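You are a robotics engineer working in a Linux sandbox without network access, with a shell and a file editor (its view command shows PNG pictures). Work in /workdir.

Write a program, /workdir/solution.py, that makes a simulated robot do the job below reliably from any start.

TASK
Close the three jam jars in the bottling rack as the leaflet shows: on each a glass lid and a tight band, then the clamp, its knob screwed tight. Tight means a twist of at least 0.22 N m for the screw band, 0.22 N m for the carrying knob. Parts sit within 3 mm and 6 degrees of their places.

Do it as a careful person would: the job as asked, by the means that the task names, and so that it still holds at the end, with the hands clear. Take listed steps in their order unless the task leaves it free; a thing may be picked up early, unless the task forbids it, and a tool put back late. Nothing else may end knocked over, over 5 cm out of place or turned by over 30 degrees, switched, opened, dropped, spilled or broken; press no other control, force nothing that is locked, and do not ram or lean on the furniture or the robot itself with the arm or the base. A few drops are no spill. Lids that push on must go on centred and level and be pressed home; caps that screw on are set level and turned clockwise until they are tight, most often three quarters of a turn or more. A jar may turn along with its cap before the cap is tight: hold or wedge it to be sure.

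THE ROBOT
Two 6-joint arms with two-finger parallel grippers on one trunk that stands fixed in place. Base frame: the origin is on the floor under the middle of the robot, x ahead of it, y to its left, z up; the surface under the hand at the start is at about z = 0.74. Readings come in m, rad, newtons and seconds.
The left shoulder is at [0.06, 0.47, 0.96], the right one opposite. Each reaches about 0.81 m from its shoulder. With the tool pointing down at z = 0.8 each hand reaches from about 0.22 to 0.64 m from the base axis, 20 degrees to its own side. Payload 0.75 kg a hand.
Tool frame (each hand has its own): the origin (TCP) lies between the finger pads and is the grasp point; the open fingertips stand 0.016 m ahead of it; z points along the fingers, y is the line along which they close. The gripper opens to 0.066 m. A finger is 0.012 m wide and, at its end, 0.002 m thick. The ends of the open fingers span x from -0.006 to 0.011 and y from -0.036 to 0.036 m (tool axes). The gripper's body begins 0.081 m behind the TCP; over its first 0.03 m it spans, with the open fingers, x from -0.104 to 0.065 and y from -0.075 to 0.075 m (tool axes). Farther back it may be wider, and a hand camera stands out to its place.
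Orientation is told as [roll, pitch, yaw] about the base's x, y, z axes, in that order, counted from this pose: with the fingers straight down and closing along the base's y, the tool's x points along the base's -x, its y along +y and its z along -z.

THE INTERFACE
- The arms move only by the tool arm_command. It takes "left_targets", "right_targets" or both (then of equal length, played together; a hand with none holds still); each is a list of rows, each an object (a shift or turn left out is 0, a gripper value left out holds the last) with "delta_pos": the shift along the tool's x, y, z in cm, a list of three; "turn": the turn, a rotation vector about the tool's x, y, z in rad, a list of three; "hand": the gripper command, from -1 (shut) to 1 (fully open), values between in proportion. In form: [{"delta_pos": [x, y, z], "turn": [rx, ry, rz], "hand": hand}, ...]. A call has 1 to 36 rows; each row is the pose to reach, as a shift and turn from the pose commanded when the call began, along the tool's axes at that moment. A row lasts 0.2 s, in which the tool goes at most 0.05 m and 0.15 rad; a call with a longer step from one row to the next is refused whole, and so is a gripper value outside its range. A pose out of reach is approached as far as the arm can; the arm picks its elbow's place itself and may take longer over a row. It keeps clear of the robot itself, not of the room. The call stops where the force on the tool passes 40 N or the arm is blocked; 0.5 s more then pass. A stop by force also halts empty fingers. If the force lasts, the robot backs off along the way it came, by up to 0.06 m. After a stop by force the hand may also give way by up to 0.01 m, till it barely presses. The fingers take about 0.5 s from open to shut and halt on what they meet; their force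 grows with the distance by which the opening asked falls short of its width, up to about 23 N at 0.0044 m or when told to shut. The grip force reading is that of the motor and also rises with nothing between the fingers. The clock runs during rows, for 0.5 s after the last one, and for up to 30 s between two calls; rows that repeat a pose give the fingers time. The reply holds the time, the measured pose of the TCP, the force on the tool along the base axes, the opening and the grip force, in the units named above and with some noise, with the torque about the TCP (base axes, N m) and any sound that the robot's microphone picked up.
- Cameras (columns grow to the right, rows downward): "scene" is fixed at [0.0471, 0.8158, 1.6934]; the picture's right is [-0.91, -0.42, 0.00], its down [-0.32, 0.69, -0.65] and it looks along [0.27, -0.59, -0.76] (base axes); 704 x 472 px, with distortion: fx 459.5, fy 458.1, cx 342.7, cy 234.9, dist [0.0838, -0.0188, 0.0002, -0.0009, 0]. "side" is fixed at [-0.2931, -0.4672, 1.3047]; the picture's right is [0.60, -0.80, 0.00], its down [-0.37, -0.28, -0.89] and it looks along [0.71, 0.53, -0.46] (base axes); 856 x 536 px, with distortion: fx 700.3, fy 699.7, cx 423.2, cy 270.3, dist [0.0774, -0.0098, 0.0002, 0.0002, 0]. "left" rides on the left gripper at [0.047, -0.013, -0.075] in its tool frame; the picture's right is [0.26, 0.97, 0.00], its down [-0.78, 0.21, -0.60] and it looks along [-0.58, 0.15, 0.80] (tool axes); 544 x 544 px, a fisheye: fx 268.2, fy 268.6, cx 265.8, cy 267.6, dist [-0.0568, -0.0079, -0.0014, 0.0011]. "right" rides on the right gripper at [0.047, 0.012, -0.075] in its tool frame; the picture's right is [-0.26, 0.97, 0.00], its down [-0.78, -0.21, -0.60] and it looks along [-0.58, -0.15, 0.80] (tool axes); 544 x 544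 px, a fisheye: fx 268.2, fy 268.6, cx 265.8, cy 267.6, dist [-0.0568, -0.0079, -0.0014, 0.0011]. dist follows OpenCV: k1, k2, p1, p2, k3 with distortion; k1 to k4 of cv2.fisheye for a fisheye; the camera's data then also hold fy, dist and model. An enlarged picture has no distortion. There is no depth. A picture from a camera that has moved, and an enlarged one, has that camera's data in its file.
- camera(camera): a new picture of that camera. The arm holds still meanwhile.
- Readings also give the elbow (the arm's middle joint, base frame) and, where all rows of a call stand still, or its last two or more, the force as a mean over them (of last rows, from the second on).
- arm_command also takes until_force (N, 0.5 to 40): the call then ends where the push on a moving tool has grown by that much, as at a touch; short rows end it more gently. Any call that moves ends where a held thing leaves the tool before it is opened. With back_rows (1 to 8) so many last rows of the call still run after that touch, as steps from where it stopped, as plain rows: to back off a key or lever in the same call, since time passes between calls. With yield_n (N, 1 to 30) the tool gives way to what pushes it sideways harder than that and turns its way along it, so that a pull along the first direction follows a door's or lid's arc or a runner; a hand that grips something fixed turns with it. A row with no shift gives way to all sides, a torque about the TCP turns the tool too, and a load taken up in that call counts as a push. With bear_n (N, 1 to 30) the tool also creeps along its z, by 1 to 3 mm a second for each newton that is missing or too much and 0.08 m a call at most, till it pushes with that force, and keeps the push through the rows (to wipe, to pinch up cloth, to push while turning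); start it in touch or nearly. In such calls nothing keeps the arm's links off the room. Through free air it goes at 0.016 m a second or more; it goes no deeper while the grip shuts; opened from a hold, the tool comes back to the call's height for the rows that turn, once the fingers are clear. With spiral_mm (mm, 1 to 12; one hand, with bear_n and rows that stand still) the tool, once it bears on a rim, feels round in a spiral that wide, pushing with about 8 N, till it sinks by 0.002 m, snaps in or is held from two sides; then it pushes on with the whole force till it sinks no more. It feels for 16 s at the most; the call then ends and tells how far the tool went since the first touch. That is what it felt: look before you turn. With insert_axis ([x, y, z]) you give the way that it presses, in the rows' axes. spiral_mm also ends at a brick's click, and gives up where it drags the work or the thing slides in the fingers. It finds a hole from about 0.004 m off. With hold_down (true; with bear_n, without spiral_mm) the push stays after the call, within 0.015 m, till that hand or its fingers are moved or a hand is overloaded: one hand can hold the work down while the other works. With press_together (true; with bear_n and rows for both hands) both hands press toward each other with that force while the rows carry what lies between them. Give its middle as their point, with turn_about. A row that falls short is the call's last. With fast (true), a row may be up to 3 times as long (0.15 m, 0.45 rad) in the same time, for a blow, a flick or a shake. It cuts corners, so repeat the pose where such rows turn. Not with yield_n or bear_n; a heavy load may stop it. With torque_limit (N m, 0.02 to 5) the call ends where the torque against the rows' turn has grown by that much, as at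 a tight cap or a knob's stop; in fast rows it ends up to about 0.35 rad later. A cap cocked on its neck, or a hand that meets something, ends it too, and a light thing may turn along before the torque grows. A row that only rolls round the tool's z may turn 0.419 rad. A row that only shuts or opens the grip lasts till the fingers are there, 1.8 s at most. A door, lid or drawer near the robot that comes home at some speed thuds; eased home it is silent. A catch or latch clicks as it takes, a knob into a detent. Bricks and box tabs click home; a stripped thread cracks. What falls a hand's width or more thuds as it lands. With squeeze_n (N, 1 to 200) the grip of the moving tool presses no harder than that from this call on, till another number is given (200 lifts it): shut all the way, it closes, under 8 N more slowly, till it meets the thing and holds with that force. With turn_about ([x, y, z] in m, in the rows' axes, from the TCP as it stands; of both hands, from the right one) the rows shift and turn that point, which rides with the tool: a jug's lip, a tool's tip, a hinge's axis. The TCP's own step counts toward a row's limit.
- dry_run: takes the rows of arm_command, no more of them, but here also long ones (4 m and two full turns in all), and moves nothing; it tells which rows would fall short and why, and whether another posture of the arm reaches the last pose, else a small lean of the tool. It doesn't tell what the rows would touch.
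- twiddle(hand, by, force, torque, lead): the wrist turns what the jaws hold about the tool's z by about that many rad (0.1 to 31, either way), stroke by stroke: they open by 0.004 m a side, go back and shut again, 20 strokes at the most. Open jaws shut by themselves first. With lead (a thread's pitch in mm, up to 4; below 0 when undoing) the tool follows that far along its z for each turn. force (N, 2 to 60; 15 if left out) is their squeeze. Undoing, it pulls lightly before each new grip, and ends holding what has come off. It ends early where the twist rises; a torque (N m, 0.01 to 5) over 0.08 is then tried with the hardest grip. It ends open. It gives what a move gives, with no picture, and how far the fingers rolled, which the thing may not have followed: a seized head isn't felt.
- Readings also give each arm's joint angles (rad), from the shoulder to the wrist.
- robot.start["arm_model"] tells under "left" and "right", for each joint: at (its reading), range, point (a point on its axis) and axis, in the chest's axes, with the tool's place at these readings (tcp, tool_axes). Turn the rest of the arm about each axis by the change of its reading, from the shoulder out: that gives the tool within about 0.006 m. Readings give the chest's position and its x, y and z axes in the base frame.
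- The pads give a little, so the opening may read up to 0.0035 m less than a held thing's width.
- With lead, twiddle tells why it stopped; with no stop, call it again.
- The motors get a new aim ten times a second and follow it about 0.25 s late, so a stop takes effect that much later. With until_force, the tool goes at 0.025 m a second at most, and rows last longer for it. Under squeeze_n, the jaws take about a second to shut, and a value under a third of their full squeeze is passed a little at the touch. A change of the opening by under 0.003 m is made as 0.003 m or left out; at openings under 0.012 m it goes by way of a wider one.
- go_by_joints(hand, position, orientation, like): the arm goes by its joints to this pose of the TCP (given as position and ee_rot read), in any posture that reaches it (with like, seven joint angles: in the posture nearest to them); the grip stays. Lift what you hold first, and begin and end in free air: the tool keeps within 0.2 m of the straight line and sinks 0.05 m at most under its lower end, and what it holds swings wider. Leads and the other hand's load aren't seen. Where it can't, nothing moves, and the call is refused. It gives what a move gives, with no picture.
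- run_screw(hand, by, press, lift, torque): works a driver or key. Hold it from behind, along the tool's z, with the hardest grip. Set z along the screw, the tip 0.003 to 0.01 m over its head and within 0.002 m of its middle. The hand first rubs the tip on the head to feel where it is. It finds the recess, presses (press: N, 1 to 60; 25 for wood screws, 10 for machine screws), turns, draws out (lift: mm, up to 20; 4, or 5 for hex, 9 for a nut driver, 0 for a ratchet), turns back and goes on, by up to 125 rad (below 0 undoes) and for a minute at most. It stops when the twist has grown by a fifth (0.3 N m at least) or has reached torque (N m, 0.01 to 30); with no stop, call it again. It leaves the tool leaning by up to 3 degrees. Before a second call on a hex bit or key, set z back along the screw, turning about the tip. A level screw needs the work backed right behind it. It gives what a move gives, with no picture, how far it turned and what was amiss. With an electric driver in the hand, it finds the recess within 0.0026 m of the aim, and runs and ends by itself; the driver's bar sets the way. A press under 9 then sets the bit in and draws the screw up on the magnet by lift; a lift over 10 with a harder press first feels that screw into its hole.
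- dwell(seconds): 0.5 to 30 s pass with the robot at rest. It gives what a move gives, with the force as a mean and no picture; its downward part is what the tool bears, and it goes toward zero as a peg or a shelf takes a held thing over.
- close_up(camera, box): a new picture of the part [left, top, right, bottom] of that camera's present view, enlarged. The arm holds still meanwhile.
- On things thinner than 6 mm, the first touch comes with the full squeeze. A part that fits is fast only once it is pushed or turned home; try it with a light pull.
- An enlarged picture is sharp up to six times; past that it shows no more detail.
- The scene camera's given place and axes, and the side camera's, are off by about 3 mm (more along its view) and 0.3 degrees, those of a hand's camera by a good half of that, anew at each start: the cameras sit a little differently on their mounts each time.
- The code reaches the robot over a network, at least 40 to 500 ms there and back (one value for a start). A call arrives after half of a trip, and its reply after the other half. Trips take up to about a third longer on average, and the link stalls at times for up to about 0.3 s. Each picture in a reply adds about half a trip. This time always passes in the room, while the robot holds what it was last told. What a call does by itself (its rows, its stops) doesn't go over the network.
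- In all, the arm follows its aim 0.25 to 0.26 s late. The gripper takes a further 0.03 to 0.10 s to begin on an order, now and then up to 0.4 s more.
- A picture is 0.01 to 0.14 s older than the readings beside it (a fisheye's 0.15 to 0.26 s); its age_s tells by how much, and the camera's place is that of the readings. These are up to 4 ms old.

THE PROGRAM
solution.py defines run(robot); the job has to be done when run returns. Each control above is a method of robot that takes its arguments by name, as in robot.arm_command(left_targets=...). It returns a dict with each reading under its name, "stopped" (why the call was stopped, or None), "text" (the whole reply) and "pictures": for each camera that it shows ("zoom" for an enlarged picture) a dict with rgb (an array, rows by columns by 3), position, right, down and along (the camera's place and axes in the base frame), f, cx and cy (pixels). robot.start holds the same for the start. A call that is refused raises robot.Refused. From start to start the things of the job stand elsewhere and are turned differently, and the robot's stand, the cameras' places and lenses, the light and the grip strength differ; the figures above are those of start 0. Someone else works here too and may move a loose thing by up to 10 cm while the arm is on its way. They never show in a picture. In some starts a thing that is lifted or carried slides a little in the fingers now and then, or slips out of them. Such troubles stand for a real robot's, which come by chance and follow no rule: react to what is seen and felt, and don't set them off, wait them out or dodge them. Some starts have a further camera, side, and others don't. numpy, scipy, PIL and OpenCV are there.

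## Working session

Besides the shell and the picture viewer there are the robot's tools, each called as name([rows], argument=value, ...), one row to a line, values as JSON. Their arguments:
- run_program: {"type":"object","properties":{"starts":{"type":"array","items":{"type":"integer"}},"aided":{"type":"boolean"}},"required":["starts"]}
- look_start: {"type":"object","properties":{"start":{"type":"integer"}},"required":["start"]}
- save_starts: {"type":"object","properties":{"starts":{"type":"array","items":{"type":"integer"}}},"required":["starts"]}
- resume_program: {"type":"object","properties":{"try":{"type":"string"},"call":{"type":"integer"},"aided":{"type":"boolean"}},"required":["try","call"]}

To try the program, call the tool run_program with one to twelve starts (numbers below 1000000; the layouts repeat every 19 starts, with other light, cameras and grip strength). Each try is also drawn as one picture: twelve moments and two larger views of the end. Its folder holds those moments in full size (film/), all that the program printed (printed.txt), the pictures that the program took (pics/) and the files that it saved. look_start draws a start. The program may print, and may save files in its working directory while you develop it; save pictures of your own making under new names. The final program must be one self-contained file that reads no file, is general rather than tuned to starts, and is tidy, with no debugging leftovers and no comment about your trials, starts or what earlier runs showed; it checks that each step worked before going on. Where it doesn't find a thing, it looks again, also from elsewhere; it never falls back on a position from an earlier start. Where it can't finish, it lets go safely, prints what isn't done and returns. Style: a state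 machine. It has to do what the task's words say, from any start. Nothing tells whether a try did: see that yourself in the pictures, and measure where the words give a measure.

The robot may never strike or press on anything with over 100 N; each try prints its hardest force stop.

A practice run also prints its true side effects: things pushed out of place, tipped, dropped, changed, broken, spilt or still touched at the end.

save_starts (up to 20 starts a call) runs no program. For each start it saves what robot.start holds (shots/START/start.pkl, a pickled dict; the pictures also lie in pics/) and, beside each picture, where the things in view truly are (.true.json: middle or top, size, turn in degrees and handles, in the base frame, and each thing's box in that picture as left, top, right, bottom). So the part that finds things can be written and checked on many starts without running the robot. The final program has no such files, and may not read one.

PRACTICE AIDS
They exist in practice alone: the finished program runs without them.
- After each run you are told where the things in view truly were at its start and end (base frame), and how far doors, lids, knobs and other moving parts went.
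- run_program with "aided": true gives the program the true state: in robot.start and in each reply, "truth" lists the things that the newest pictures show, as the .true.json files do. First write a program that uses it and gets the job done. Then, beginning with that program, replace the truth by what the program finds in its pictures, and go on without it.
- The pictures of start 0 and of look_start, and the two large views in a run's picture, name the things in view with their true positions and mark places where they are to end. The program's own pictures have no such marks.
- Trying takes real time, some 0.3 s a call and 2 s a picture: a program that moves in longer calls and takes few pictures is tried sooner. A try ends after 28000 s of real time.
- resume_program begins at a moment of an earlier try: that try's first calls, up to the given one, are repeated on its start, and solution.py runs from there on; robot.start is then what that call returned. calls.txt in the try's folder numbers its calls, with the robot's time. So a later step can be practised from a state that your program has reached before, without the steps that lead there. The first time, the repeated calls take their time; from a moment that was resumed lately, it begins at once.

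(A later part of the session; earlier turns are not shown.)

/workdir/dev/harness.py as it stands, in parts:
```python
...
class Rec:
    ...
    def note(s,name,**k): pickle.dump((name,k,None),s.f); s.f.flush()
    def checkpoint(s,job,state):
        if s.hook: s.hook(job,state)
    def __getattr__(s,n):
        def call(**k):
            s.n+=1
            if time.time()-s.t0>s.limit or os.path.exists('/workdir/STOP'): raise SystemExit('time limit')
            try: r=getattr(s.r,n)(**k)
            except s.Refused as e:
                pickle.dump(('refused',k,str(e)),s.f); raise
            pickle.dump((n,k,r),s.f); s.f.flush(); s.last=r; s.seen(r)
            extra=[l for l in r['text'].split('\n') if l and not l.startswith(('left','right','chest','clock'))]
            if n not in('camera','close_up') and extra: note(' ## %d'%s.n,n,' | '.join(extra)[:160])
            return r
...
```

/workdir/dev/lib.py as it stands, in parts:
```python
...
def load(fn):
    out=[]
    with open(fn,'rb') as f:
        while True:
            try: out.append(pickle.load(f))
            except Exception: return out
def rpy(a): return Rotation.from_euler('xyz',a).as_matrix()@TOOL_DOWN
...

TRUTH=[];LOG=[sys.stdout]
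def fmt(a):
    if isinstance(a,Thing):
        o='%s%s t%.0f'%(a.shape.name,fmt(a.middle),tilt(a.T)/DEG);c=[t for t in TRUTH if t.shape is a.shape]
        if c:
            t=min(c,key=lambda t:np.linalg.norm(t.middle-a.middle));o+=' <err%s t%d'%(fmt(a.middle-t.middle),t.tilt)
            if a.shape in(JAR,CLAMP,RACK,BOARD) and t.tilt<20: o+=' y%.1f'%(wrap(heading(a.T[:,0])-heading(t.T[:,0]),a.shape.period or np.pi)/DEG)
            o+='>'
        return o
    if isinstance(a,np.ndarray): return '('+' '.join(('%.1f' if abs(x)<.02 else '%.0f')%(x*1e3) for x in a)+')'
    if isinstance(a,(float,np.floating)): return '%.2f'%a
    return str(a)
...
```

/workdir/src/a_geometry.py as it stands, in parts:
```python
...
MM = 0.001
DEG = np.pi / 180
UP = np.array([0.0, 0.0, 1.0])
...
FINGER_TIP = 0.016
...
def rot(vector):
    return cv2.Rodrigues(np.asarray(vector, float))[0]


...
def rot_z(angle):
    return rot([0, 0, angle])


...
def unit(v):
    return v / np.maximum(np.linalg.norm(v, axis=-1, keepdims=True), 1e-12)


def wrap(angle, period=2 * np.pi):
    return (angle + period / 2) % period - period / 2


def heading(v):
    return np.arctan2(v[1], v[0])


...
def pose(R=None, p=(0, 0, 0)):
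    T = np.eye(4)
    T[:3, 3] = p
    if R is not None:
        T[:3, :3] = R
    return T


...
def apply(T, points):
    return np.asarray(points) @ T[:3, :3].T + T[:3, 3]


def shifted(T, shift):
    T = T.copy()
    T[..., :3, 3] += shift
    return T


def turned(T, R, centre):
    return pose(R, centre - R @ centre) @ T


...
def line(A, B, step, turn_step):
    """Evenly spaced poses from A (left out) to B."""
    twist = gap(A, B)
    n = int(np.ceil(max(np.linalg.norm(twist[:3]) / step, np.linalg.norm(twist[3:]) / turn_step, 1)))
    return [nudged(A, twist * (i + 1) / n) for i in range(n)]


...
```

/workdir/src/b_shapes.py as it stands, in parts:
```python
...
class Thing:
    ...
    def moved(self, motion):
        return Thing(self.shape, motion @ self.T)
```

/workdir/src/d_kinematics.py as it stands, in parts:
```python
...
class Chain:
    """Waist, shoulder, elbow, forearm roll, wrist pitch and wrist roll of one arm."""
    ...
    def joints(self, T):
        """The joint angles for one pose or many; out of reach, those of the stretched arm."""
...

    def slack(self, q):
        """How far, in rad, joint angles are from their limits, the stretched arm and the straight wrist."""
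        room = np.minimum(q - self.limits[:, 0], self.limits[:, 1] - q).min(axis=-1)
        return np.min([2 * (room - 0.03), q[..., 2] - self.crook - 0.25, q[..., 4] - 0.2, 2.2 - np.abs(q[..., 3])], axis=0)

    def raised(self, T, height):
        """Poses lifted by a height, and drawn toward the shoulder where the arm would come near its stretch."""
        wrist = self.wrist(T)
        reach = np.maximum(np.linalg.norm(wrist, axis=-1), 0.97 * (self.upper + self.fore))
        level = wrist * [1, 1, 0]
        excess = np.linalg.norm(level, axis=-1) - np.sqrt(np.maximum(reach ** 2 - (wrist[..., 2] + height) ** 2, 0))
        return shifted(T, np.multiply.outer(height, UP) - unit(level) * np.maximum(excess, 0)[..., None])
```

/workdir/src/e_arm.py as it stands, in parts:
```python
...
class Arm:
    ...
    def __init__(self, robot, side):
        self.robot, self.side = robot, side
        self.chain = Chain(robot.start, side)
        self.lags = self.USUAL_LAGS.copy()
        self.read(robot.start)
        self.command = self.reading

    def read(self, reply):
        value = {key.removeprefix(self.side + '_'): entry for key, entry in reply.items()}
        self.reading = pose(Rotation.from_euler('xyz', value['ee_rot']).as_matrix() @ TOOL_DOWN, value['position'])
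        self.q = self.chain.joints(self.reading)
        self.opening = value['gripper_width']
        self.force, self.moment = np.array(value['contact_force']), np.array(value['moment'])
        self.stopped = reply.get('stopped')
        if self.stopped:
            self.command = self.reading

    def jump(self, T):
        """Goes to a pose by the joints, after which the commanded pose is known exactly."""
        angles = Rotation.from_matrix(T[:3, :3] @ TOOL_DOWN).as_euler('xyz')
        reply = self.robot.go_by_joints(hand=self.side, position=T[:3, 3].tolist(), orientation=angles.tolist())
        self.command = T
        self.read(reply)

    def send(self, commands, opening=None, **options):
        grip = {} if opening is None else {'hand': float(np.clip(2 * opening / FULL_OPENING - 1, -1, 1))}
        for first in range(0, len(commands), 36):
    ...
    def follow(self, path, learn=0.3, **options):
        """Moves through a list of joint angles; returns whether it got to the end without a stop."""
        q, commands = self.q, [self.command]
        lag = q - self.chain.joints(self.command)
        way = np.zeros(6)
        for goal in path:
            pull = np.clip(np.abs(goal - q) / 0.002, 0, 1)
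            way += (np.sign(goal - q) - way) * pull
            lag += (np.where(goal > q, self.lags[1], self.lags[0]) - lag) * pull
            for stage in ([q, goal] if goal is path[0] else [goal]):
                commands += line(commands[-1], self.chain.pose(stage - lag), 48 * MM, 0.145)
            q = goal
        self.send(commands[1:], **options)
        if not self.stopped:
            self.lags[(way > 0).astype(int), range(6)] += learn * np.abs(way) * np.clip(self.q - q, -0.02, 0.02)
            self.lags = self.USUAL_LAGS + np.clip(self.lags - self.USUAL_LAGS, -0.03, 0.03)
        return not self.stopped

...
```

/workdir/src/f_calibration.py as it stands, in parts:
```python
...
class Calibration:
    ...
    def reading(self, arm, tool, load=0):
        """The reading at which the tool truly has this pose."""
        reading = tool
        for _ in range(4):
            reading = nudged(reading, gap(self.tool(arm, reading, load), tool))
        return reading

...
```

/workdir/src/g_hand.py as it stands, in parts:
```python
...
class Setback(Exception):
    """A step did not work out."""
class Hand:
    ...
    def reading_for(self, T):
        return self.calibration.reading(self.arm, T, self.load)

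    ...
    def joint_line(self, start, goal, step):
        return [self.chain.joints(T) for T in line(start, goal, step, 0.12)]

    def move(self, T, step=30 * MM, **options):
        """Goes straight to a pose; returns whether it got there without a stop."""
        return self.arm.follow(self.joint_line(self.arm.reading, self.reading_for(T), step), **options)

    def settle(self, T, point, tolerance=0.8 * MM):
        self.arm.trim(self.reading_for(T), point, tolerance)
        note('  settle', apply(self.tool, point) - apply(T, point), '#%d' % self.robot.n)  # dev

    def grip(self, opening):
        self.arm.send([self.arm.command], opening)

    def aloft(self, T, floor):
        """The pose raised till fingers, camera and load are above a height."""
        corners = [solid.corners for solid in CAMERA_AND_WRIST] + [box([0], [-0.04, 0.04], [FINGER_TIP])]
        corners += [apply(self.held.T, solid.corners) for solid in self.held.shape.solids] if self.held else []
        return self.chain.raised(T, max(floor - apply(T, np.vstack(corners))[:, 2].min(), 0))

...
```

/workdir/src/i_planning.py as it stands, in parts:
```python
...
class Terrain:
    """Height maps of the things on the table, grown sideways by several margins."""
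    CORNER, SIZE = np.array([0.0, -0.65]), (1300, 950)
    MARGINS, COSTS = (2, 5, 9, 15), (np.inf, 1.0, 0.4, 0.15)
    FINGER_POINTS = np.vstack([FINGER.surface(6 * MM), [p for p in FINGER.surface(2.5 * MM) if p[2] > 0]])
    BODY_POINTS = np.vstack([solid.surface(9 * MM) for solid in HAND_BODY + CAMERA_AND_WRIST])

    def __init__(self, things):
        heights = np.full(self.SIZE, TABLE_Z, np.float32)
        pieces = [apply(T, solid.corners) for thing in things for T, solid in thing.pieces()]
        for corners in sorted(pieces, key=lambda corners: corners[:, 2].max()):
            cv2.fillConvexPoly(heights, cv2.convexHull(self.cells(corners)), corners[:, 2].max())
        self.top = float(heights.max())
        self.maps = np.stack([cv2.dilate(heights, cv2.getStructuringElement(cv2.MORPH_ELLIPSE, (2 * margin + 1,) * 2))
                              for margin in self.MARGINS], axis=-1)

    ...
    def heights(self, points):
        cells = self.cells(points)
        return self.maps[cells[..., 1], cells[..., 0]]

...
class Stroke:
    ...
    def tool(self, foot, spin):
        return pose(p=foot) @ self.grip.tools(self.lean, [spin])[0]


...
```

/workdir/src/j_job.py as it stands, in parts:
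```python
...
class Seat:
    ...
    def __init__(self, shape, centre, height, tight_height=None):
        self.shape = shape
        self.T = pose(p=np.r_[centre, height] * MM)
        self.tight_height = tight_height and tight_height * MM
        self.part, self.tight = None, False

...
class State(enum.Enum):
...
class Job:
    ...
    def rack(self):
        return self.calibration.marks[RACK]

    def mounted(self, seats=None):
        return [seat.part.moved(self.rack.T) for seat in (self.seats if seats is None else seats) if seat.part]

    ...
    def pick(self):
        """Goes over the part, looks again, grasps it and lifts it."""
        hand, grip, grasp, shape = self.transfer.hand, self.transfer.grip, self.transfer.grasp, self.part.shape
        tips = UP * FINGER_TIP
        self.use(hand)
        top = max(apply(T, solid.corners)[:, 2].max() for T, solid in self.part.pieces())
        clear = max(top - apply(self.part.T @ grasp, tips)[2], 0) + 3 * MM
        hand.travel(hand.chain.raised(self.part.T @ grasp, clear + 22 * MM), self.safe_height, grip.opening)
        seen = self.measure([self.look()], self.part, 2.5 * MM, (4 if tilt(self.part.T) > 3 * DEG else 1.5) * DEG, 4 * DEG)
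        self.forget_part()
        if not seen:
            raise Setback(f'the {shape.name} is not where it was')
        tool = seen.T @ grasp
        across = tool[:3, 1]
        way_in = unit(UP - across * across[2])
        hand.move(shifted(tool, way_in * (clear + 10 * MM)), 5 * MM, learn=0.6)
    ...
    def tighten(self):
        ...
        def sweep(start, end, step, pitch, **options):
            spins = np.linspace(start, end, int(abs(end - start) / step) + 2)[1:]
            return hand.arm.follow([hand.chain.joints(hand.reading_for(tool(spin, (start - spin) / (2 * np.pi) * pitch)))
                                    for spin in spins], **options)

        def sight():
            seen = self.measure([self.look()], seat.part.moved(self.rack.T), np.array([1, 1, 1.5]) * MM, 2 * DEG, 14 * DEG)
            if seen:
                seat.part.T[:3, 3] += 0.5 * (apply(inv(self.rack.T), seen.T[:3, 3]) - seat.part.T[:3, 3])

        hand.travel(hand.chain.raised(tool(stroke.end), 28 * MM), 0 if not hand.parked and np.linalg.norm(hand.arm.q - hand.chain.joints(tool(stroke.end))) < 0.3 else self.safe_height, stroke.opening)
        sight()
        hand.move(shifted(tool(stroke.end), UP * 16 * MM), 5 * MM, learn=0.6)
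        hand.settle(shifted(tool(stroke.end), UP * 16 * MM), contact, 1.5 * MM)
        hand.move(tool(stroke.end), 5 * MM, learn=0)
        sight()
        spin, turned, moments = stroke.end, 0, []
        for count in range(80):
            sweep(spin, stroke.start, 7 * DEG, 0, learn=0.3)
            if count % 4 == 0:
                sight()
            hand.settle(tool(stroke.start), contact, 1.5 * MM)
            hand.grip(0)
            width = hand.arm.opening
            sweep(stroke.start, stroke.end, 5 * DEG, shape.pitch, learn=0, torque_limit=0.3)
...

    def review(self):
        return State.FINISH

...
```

View /workdir/tmp/a.png

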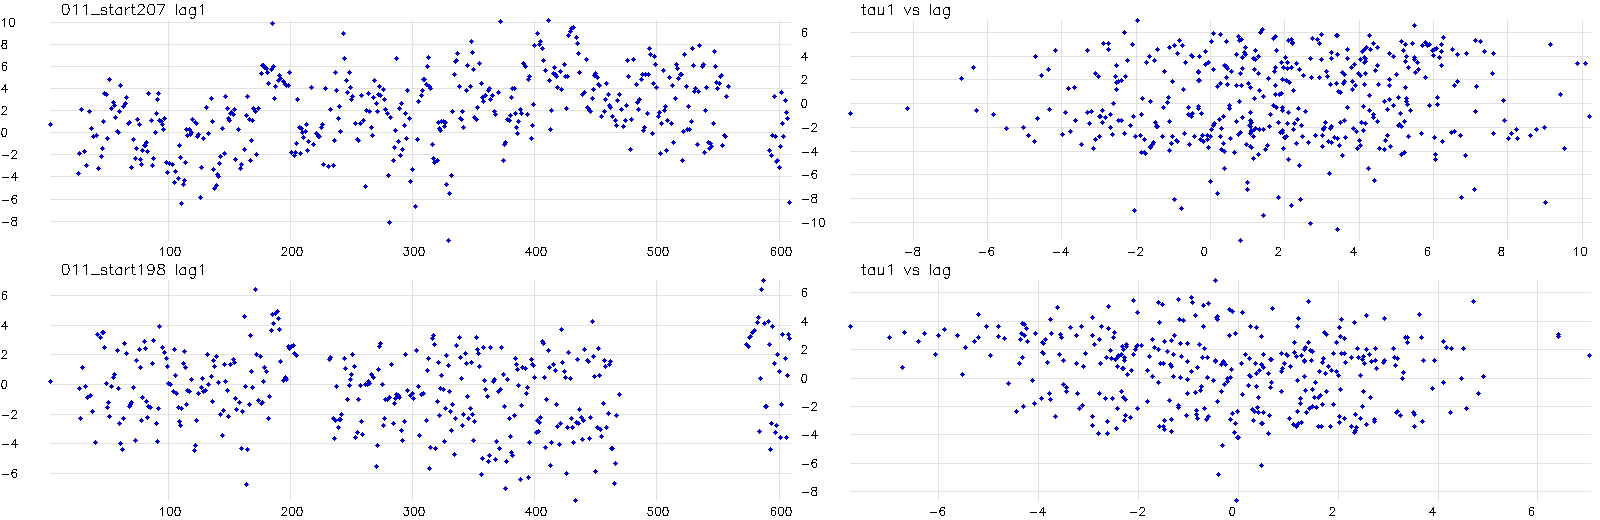

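```bash
cd /workdir
python3 - <<'E'
s=open('src/d_kinematics.py').read()
s=s[:s.index("    def slack(")]+'''    def slack(self, q):
        """About how far, in rad, joint angles are from their limits, the stretched arm and the straight wrist."""
        room = np.minimum(q - self.limits[:, 0], self.limits[:, 1] - q) * [1, 2, 1, 1, 1, 0.4]
        return np.min([(room - [0.2, 0.06, 0.2, 0.85, 0.1, 0.1]).min(axis=-1),
                       q[..., 2] - self.crook - 0.28, q[..., 4] - 0.2], axis=0)

    def within_reach(self, T):
        """The pose, leant about the fingertips where the arm would otherwise have to stretch."""
        for _ in range(30):
            wrist = self.wrist(T)
            if np.linalg.norm(wrist) < 0.993 * (self.upper + self.fore):
                break
            T = turned(T, rot(unit(np.cross(T[:3, 2], wrist)) * 0.008), apply(T, UP * FINGER_TIP))
        return T
'''
open('src/d_kinematics.py','w').write(s)
s=open('src/a_geometry.py').read()
s=s.replace('''def turned(''','''def raised(T, height):
    return shifted(T, UP * height)


def turned(''')
open('src/a_geometry.py','w').write(s)
for f in ('g_hand','j_job'):
    s=open(f'src/{f}.py').read().replace("self.chain.raised(","raised(").replace("hand.chain.raised(","raised(")
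    s=s.replace("return self.calibration.reading(self.arm, T, self.load)","return self.chain.within_reach(self.calibration.reading(self.arm, T, self.load))")
    s=s.replace("[self.chain.joints(T) for T in line(start, goal, step, 0.12)]","[self.chain.joints(self.chain.within_reach(T)) for T in line(start, goal, step, 0.12)]")
    open(f'src/{f}.py','w').write(s)
s=open('src/i_planning.py').read()
s=s.replace("        pieces = [apply(","        heights[:, :round(self.PLATFORM_FRONT / MM)] = self.PLATFORM_TOP\n        pieces = [apply(")
s=s.replace("    MARGINS, COSTS","    PLATFORM_FRONT, PLATFORM_TOP = 0.195, 0.85\n    MARGINS, COSTS")
open('src/i_planning.py','w').write(s)

s=open('src/e_arm.py').read()
s=s.replace('''        self.stopped = reply.get('stopped')
        if self.stopped:
            self.command = self.reading
''','''        self.stopped = reply.get('stopped')
        if self.stopped:
            self.command = self.reading
        if 'out of reach' in reply.get('text', ''):
            self.stopped = 'out of reach'
        self.in_doubt |= bool(self.stopped) or np.linalg.norm(self.force) > 37.5
''')
s=s.replace("        self.read(robot.start)\n","        self.in_doubt = True\n        self.read(robot.start)\n")
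s=s.replace('''position=T[:3, 3].tolist(), orientation=angles.tolist())
        self.command = T
''','''position=T[:3, 3].tolist(), orientation=angles.tolist(),
                                        like=np.insert(self.chain.joints(T) * self.chain.senses, 2, 0).tolist())
        self.command, self.in_doubt = T, False
''')
s=s.replace('''        self.read(reply)

    def send''','''        self.read(reply)
        self.robot.note('cmd', h=self.side, T=self.command)  # dev

    def send''')
s=s.replace('''        q, commands = self.q, [self.command]
''','''        if self.in_doubt:
            self.jump(self.chain.pose(self.q - self.lags.mean(axis=0)))
            note('   resync', '#%d' % self.robot.n)  # dev
        q, commands = self.q, [self.command]
''')
open('src/e_arm.py','w').write(s)

s=open('src/j_job.py').read()
a=s.index("        spin, turned, moments =");b=s.index("    def review")
s=s[:a]+'''        spin, moments = stroke.end, []
        free_run = 0.8 * 2 * np.pi * (seat.T[2, 3] - seat.tight_height) / shape.pitch
        for count in range(80):
            sweep(spin, stroke.start, 7 * DEG, 0, learn=0.3)
            if count % 4 == 0:
                sight()
            hand.settle(tool(stroke.start), contact, 2 * MM)
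            hand.grip(0)
            spin, resisted = stroke.start, 0
            while spin > stroke.end - 6 * DEG * resisted + 1e-6 and resisted < 3:
                step = 4 * DEG if resisted else min(max(free_run * (shape is BAND) - seat.turned, 15 * DEG), spin - stroke.end)
                sweep(spin, spin - step, 5 * DEG, shape.pitch, learn=0, torque_limit=0.15)
                spin -= step
                seat.turned += step
                seat.part.T = raised(seat.part.T, -shape.pitch * step / (2 * np.pi)) @ pose(rot_z(-step))
                moments.append(hand.arm.moment[2])
                resisted = resisted + 1 if moments[-1] - np.median(moments) > 0.2 else 0
                note('  turn %d: %.0f w%.1f Mz %.2f lag %.1f' % (count, seat.turned / DEG, hand.arm.opening / MM, moments[-1], wrap(heading(hand.tool[:, 0]) - spin) / DEG), hand.arm.force * MM, apply(hand.tool, contact) - apply(tool(spin), contact), seat.part.moved(self.rack.T), *self.mounted(self.seats[-2:-1]))  # dev
            hand.grip(stroke.opening)
            if resisted == 3:
                seat.tight = True
                hand.move(shifted(hand.tool, UP * 25 * MM), 7 * MM, learn=0)
                sight()
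                return State.CHOOSE
        raise Setback(f'the {shape.name} does not get tight')

'''+s[b:]
s=s.replace("self.part, self.tight = None, False","self.part, self.turned, self.tight = None, 0, False")
open('src/j_job.py','w').write(s)
s=open('dev/harness.py').read()
s=s.replace("if l and not l.startswith(('left','right','chest','clock'))]","if l and ('reach' in l or not l.startswith(('left','right','chest','clock','stops so')))]")
s=s.replace("        if s.hook: s.hook(job,state)","        k=[t for t in TRUTH if t.shape is RACK]\n        if k and state.name=='CHOOSE' and not OFFSET.any(): OFFSET[:]=job.rack.middle-k[0].middle\n        if s.hook: s.hook(job,state)")
open('dev/harness.py','w').write(s)
s=open('dev/lib.py').read()
s=s.replace("TRUTH=[];","TRUTH=[];OFFSET=np.zeros(3);").replace("fmt(a.middle-t.middle)","fmt(a.middle-t.middle-OFFSET)")
open('dev/lib.py','w').write(s)
E
cat > t.py <<'E'
from dev.data import *
L=[x for x in load(f'runs/011_start198/log.pkl')[:150] if x[2] and x[0]!='camera']
for side in ('left','right'):
    ch=Chain(L[0][2],side);print(np.array(L[0][2]['arm_model'][side]['axis']),L[0][2]['arm_model'][side]['at'])
    for i in (8,30):
        rep=L[i][2];print(side,np.array(rep[side+'_joint angles']),ch.joints(pose(rpy(rep[side+'_ee_rot']),rep[side+'_position'])))
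E
python3 t.py
```

```text
[[ 0.     0.    -1.   ]
 [ 0.867  0.498  0.   ]
 [ 0.     0.     0.   ]
 [ 0.867  0.498  0.   ]
 [-0.497  0.865 -0.071]
 [ 0.867  0.498 -0.001]
 [ 0.007 -0.01   1.   ]] [1.04894, 0.23422, 0.0, 1.26501, 0.00122, 1.65492, 1.0472]
left [-0.209 -0.41   0.     2.197 -0.002  1.375  0.   ] [ 0.209 -0.41   2.198  0.002  1.375 -0.002]
left [ 1.107  0.621  0.     1.592 -0.531  1.196  2.281] [-1.107  0.622  1.591  0.531  1.197 -2.282]
[[ 0.     0.     1.   ]
 [-0.794  0.608  0.   ]
 [ 0.     0.     0.   ]
 [-0.794  0.608  0.   ]
 [ 0.607  0.792 -0.068]
 [-0.794  0.608  0.001]
 [-0.009 -0.01  -1.   ]] [0.91735, 0.34924, 0.0, 1.2898, 0.00087, 1.51547, 0.9149]
right [0.911 0.599 0.    1.098 0.016 1.019 1.374] [0.912 0.598 1.097 0.013 1.019 1.375]
right [-0.211 -0.417  0.     2.197  0.002  1.375  0.   ] [-0.211 -0.417  2.197  0.001  1.374  0.001]
```

```bash
cd /workdir; ls; wc -l src/*.py dev/*.py
```

```text
dev
mont.py
pics
runs
shots
solution.py
src
start0
t.py
tmp
  147 src/a_geometry.py
  220 src/b_shapes.py
  190 src/c_vision.py
   63 src/d_kinematics.py
   92 src/e_arm.py
   98 src/f_calibration.py
   93 src/g_hand.py
  124 src/h_finding.py
  195 src/i_planning.py
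  391 src/j_job.py
   80 dev/base.py
   37 dev/bundle.py
   13 dev/data.py
   90 dev/ex.py
   35 dev/harness.py
    9 dev/joints.py
   45 dev/lib.py
   24 dev/plans.py
   25 dev/plot.py
 1971 total
```

```bash
cd /workdir; cat src/a_geometry.py src/b_shapes.py
```

```text
import enum
import itertools

import cv2
import numpy as np
from scipy.spatial import ConvexHull
from scipy.spatial.transform import Rotation

MM = 0.001
DEG = np.pi / 180
UP = np.array([0.0, 0.0, 1.0])
TOOL_DOWN = np.diag([-1.0, 1.0, -1.0])
TABLE_Z = 0.74
FULL_OPENING = 0.066
FINGER_TIP = 0.016


# ---------------------------------------------------------------- geometry

def rot(vector):
    return cv2.Rodrigues(np.asarray(vector, float))[0]


def rot_y(angle):
    return rot([0, angle, 0])


def rot_z(angle):
    return rot([0, 0, angle])


def rotvec(R):
    return Rotation.from_matrix(R).as_rotvec()


def unit(v):
    return v / np.maximum(np.linalg.norm(v, axis=-1, keepdims=True), 1e-12)


def wrap(angle, period=2 * np.pi):
    return (angle + period / 2) % period - period / 2


def heading(v):
    return np.arctan2(v[1], v[0])


def swing(a, b):
    """The shortest rotation that takes direction a to direction b."""
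    axis = np.cross(a, b)
    return rot(unit(axis) * np.arctan2(np.linalg.norm(axis), np.dot(a, b)))


def pose(R=None, p=(0, 0, 0)):
    T = np.eye(4)
    T[:3, 3] = p
    if R is not None:
        T[:3, :3] = R
    return T


def spun(angles):
    poses = np.tile(np.eye(4), (len(angles), 1, 1))
    poses[:, :3, :3] = Rotation.from_rotvec(np.outer(angles, UP)).as_matrix()
    return poses


def inv(T):
    return pose(T[:3, :3].T, -T[:3, :3].T @ T[:3, 3])


def apply(T, points):
    return np.asarray(points) @ T[:3, :3].T + T[:3, 3]


def shifted(T, shift):
    T = T.copy()
    T[..., :3, 3] += shift
    return T


def raised(T, height):
    return shifted(T, UP * height)


def turned(T, R, centre):
    return pose(R, centre - R @ centre) @ T


def tilt(T):
    return np.arccos(np.clip(T[2, 2], -1, 1))


def gap(A, B):
    """The shift and turn, in the outer axes, that lead from pose A to pose B."""
    return np.r_[B[:3, 3] - A[:3, 3], rotvec(B[:3, :3] @ A[:3, :3].T)]


def nudged(T, twist):
    return pose(rot(twist[3:]) @ T[:3, :3], T[:3, 3] + twist[:3])


def line(A, B, step, turn_step):
    """Evenly spaced poses from A (left out) to B."""
    twist = gap(A, B)
    n = int(np.ceil(max(np.linalg.norm(twist[:3]) / step, np.linalg.norm(twist[3:]) / turn_step, 1)))
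    return [nudged(A, twist * (i + 1) / n) for i in range(n)]


def polygon(radius, z, corners, centre=(0, 0)):
    a = np.arange(corners) * 2 * np.pi / corners
    return np.c_[centre[0] + radius * np.cos(a), centre[1] + radius * np.sin(a), np.full(corners, z)]


class Solid:
    """A convex piece of matter, given by its corners in millimetres."""

    def __init__(self, *corners):
        self.corners = np.vstack(corners) * MM
        planes = np.unique(ConvexHull(self.corners).equations.round(6), axis=0)
        self.normals, self.offsets = planes[:, :3], planes[:, 3]

    def surface(self, spacing):
        """Points all over it, about so far apart."""
        points = []
        for triangle in self.corners[ConvexHull(self.corners).simplices]:
            n = int(2 * np.ptp(triangle, axis=0).max() / spacing) + 1
            points.append([(i, j, n - i - j) for i in range(n + 1) for j in range(n + 1 - i)] @ triangle / n)
        points = np.vstack([self.corners, *points])
        return points[np.unique(np.rint(points / spacing), axis=0, return_index=True)[1]]

    def hides(self, points, eye, margin):
        """Which points cannot be seen from the eye, the solid being grown by the margin."""
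        at_eye = self.normals @ eye + self.offsets - margin
        slope = (points - eye) @ self.normals.T
        t = -at_eye / np.where(np.abs(slope) < 1e-9, 1e-9, slope)
        enter = np.where(slope <= -1e-9, t, 0).max(axis=1)
        leave = np.where(slope > -1e-9, t, 1).min(axis=1)
        return np.maximum(enter, 0) < np.minimum(leave, 1)


def prism(radius, z0, z1, corners=16, centre=(0, 0)):
    return Solid(polygon(radius, z0, corners, centre), polygon(radius, z1, corners, centre))


def box(xs, ys, zs):
    return np.array(list(itertools.product(xs, ys, zs)), float)


# ---------------------------------------------------------------- what the things look like
# Sizes are in millimetres, each thing's origin is the middle of its foot. An edge is a row of:
# point (3), tangent (3), a direction to its coloured side (3), and the colour expected there.

ANY, BLUE, RED, GOLD, DARK, MINT = range(6)
SPINS = np.arange(48) * 7.5 * DEG
SOCKET_CIRCLE = 62
SOCKETS = polygon(SOCKET_CIRCLE, 0, 3)[:, :2]
BOARD_HALF = np.array([310, 150])
BOARD_THICKNESS = 12


def edge_rows(points, tangents, inward, colour):
    rows = np.empty((len(points), 10))
    rows[:, :3], rows[:, 3:6], rows[:, 6:9], rows[:, 9] = points * MM, unit(tangents), unit(inward), colour
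    return rows


def curve(points, colour):
    tangents = np.roll(points, -1, 0) - np.roll(points, 1, 0)
    return edge_rows(points, tangents, points.mean(axis=0) - points, colour)


def stack_edges(rings, eye, colour, spacing, creases=(), ridges=False):
    """The silhouette of a convex stack of polygons, and the visible part of the rings named in creases."""
    rings = np.array(rings)
    after = np.roll(rings, -1, 1)
    middle = rings.mean(axis=(0, 1))
    normals = np.cross(after[:-1] - rings[:-1], rings[1:] - rings[:-1])
    walls = ((eye - rings[:-1]) * normals).sum(axis=2) > 0
    n = rings.shape[1]
    facing = np.vstack([np.full(n, eye[2] < rings[0, 0, 2]), walls, np.full(n, eye[2] > rings[-1, 0, 2])])
    before = np.roll(walls, 1, 1)
    creased = np.isin(np.arange(len(rings)), creases)[:, None]
    groups = [(rings, after, facing[:-1] ^ facing[1:], colour), (rings, after, facing[:-1] & facing[1:] & creased, ANY),
              (rings[:-1], rings[1:], walls ^ before, colour), (rings[:-1], rings[1:], walls & before & ridges, ANY)]
    rows = []
    for starts, ends, chosen, kind in groups:
        a, b = starts[chosen], ends[chosen]
        counts = np.maximum(1, np.round(np.linalg.norm(b - a, axis=1) / spacing)).astype(int)
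        which = np.repeat(np.arange(len(a)), counts)
        share = (np.arange(len(which)) - (np.cumsum(counts) - counts)[which] + 0.5) / counts[which]
        points = a[which] + (b - a)[which] * share[:, None]
        rows.append(edge_rows(points, (b - a)[which], middle - points, kind))
    return np.vstack(rows)


def lathe(profile, corners=48, centre=(0, 0)):
    return [polygon(radius, z, corners, centre) for radius, z in profile]


class Grip:
    """A way to hold a shape: a point of the fingers, depth behind their tips, meets its axis at a height."""

    def __init__(self, height, width, depth=0, leans=range(-18, 55, 6), every=1, first=0, cost=0):
        self.height, self.width, self.depth = height * MM, width * MM, depth * MM
        self.leans, self.cost = np.array(leans) * DEG, cost
        self.allowed = np.arange(len(SPINS)) % every == first
        self.opening = min(self.width + 13 * MM, FULL_OPENING)

    def tools(self, lean, spins):
        """Tool poses in the shape's frame, leaning toward each of the headings in spins."""
        R = rot_y(lean) @ np.diag([1.0, -1, -1])
        point = [4 * MM * np.clip(lean / 0.4, -0.5, 1) * (self.depth == 0), 0, FINGER_TIP - self.depth]
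        return spun(spins) @ pose(R, UP * self.height - R @ point)


class Shape:
    """solids: the matter; opaque: what hides its own edges; period: its turn of symmetry.

    contrasts: how it stands out from above at the height level, as (colour, a ring that has more of it,
    a ring that has less, the usual difference); topples: whether it may lie on its side;
    enough: the least share of its edges that must be met; entry: how far over its place it first engages.
    """
    opaque = ()
    period = None
    topples = False

    @property
    def turns(self):
        """The SPINS, by index, after which it is the same as before."""
        return range(0, len(SPINS), round(self.period / SPINS[1]) if self.period else 1)

    def visible_edges(self, eye):
        rows = np.vstack(self.edges(eye / MM))
        for solid in self.opaque:
            rows = rows[~solid.hides(rows[:, :3], eye, -0.4 * MM)]
        return rows


class Board(Shape):
    name, height, enough = 'board', BOARD_THICKNESS * MM, 0.33
    solids = [Solid(box([-310, 310], [-150, 150], [0, BOARD_THICKNESS]))]

    def edges(self, eye):
        corners = np.array([[1, 1], [-1, 1], [-1, -1], [1, -1]])
        rings = [np.c_[corners * (BOARD_HALF - inset), np.full(4, z)] for inset, z in ((0.5, 0.5), (0.5, 11.5))]
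        return [stack_edges(rings, eye, BLUE, 8)]


class Rack(Shape):
    name, height, period = 'rack', 124 * MM, 120 * DEG
    level, contrasts, enough = 10 * MM, [(BLUE, (0, 95), (105, 125), 2.0)], 0.27
    solids = opaque = ([prism(99, 0, 9, 32), prism(8, 10, 95), prism(4, 95, 124, 8)]
                       + [prism(34.4, 10, 32, 6, centre) for centre in SOCKETS])

    def edges(self, eye):
        rows = [stack_edges(lathe([(99, 0.3), (100, 2), (100, 8), (98, 10)], 120), eye, BLUE, 6),
                stack_edges(lathe([(8, 45), (8, 95)], 16), eye, ANY, 4),
                stack_edges(lathe([(3.9, 99), (3.9, 123), (3, 124)], 12), eye, ANY, 3)]
        rows[1:] = [part[part[:, 2] > low * MM] for part, low in zip(rows[1:], (45.5, 99.5))]
        return rows + [stack_edges(lathe([(34.4, 10), (34.4, 32)], 6, centre), eye, ANY, 5, creases=[1], ridges=True)
                       for centre in SOCKETS]


class Jar(Shape):
    name, height, period = 'jar', 74 * MM, 60 * DEG
    level, contrasts, topples = 34 * MM, [(RED, (0, 22), (45, 55), 0.7)], True
    enough, entry = 0.24, 22 * MM
    grips = [Grip(63, 43)] + [Grip(height, width, depth, range(-150, 151, 6), 8, first, cost)
                              for height, depth, cost in ((34, 12, 1), (23, 6, 1.6), (14, 3, 2.6)) for width, first in ((58, 4), (50, 0))]
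    solids = [Solid(*lathe([(28.9, 0), (28.9, 54), (24, 60)], 6)), prism(21.5, 58, 74)]
    jam = [lathe([(26, 4), (26, 53), (19.7, 59.5)], 6), lathe([(17, 59.5), (17, 66.5)], 36)]
    opaque = [Solid(*rings) for rings in jam]

    def edges(self, eye):
        body = stack_edges(self.jam[0], eye, RED, 3)
        glass = stack_edges(lathe([(28.9, 0), (28.9, 54)], 6), eye, ANY, 4)
        neck = stack_edges(lathe([(21.5, 60), (21.5, 73.7)], 40), eye, ANY, 3, creases=[1])
        rows = [body[body[:, 2] < 59 * MM], glass[glass[:, 2] < 53.9 * MM], neck[neck[:, 2] > 60.1 * MM]]
        return rows + [curve(self.jam[1][1], RED)]


class Lid(Shape):
    name, height = 'lid', 14 * MM
    level, contrasts = 9 * MM, [(MINT, (0, 10), (15, 23), 0.25)]
    enough, entry, grips = 0.2, 7 * MM, [Grip(7, 43, leans=range(-24, 73, 6))]
    solids = [prism(16.5, 0, 6), prism(21.5, 6, 14)]

    def edges(self, eye):
        gasket = stack_edges(lathe([(21.5, 6), (21.5, 8.7)]), eye, RED, 3, creases=[1])
        glass = stack_edges(lathe([(21.4, 8.7), (21.4, 13), (20.4, 14)]), eye, ANY, 3)
        hole = curve(polygon(16.5, 8.7, 36), RED)
        hole[:, 6:9] *= -1
        return [gasket, glass[glass[:, 2] > 8.8 * MM], hole]


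class Band(Shape):
    name, height = 'band', 20 * MM
    level, contrasts = 18 * MM, [(GOLD, (17, 25), (33, 39), 0.6), (DARK, (0, 12), (33, 39), 0.4)]
    enough, entry, grips, pitch = 0.35, 13 * MM, [Grip(7, 52)], 3.4 * MM
    solids = [prism(26, 0, 20)]

    def edges(self, eye):
        wall = stack_edges(lathe([(26, 0), (26, 17), (25.2, 20)], 60), eye, GOLD, 2.5)
        return [wall, curve(polygon(16, 20, 40), ANY)]


class Clamp(Shape):
    name, height, period = 'clamp', 16 * MM, 120 * DEG
    level, contrasts = 16 * MM, [(DARK, (0, 4), (7, 11), 0.7)]
    enough, entry, grips = 0.28, 29 * MM, [Grip(7.5, 26)]
    blade = np.array([[10, -7.5], [66, -9.5], [70.5, -7], [72.5, 0], [70.5, 7], [66, 9.5], [10, 7.5]])
    blades = [[np.c_[corners, np.full(7, z)] @ rot_z(k * 120 * DEG).T for z in (0, 4)]
              for k, corners in enumerate([blade] * 3)]
    solids = opaque = [prism(13, 0, 16)] + [Solid(*rings) for rings in blades]

    def edges(self, eye):
        arms = np.vstack([stack_edges(rings, eye, ANY, 3.5) for rings in self.blades])
        hub = stack_edges(lathe([(13, 4), (13, 16)], 36), eye, ANY, 2, creases=[1])
        return [arms[np.hypot(arms[:, 0], arms[:, 1]) > 15 * MM], hub[hub[:, 2] > 4.1 * MM],
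                curve(polygon(4.6, 16, 16), ANY)]


class Knob(Shape):
    name, height, period = 'knob', 34 * MM, 45 * DEG
    level, contrasts, topples = 26 * MM, [(DARK, (0, 15), (26, 32), 0.8)], True
    enough, entry, grips, pitch = 0.45, 6 * MM, [Grip(21, 36)], 1.25 * MM
    solids = [prism(11, 0, 19), prism(18, 19, 34)]
    opaque = [prism(11, 0, 19), prism(17, 19, 31)]
    lobes = 17.3 + 0.7 * np.cos(8 * np.arange(48) * 2 * np.pi / 48)

    def edges(self, eye):
        head = stack_edges(lathe([(self.lobes, 19), (self.lobes, 31), (self.lobes - 2.6, 34)]), eye, DARK, 2.5)
        head = head[~self.opaque[0].hides(2 * head[:, :3] - eye * MM, eye * MM, MM)]
        shank = stack_edges(lathe([(11, 0), (11, 19)], 28), eye, DARK, 2.5)
        return [head, shank[shank[:, 2] < 18.9 * MM]]


BOARD, RACK, JAR, LID, BAND, CLAMP, KNOB = Board(), Rack(), Jar(), Lid(), Band(), Clamp(), Knob()

FINGER = Solid(box([-6, 8], [0, 2.5], [16]), box([-27, 22], [4, 26], [-32]), box([-32, 31], [5, 31], [-48]),
               box([-32, 31], [6, 32], [-58]), box([-22, 22], [8, 32], [-80]))
HAND_BODY = [Solid(box([-28, 24], [-78, 78], [-110, -73])), Solid(box([-104, 0], [-25, 25], [-150, -81]))]
CAMERA_AND_WRIST = [Solid(box([38, 66], [-26, 26], [-97, -70])), Solid(box([-35, 35], [-35, 35], [-240, -110]))]


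def hand_solids(opening):
    """The gripper's pieces as (pose in the tool frame, solid)."""
    fingers = [(pose(np.diag([1.0, side, 1.0]), [0, side * opening / 2, 0]), FINGER) for side in (1, -1)]
    return fingers + [(np.eye(4), solid) for solid in HAND_BODY]


class Thing:
    """A shape at a pose."""

    def __init__(self, shape, T):
        self.shape, self.T = shape, T

    @property
    def middle(self):
        return apply(self.T, [0, 0, self.shape.height / 2])

    def pieces(self):
        return [(self.T, solid) for solid in self.shape.solids]

    def moved(self, motion):
        return Thing(self.shape, motion @ self.T)
```

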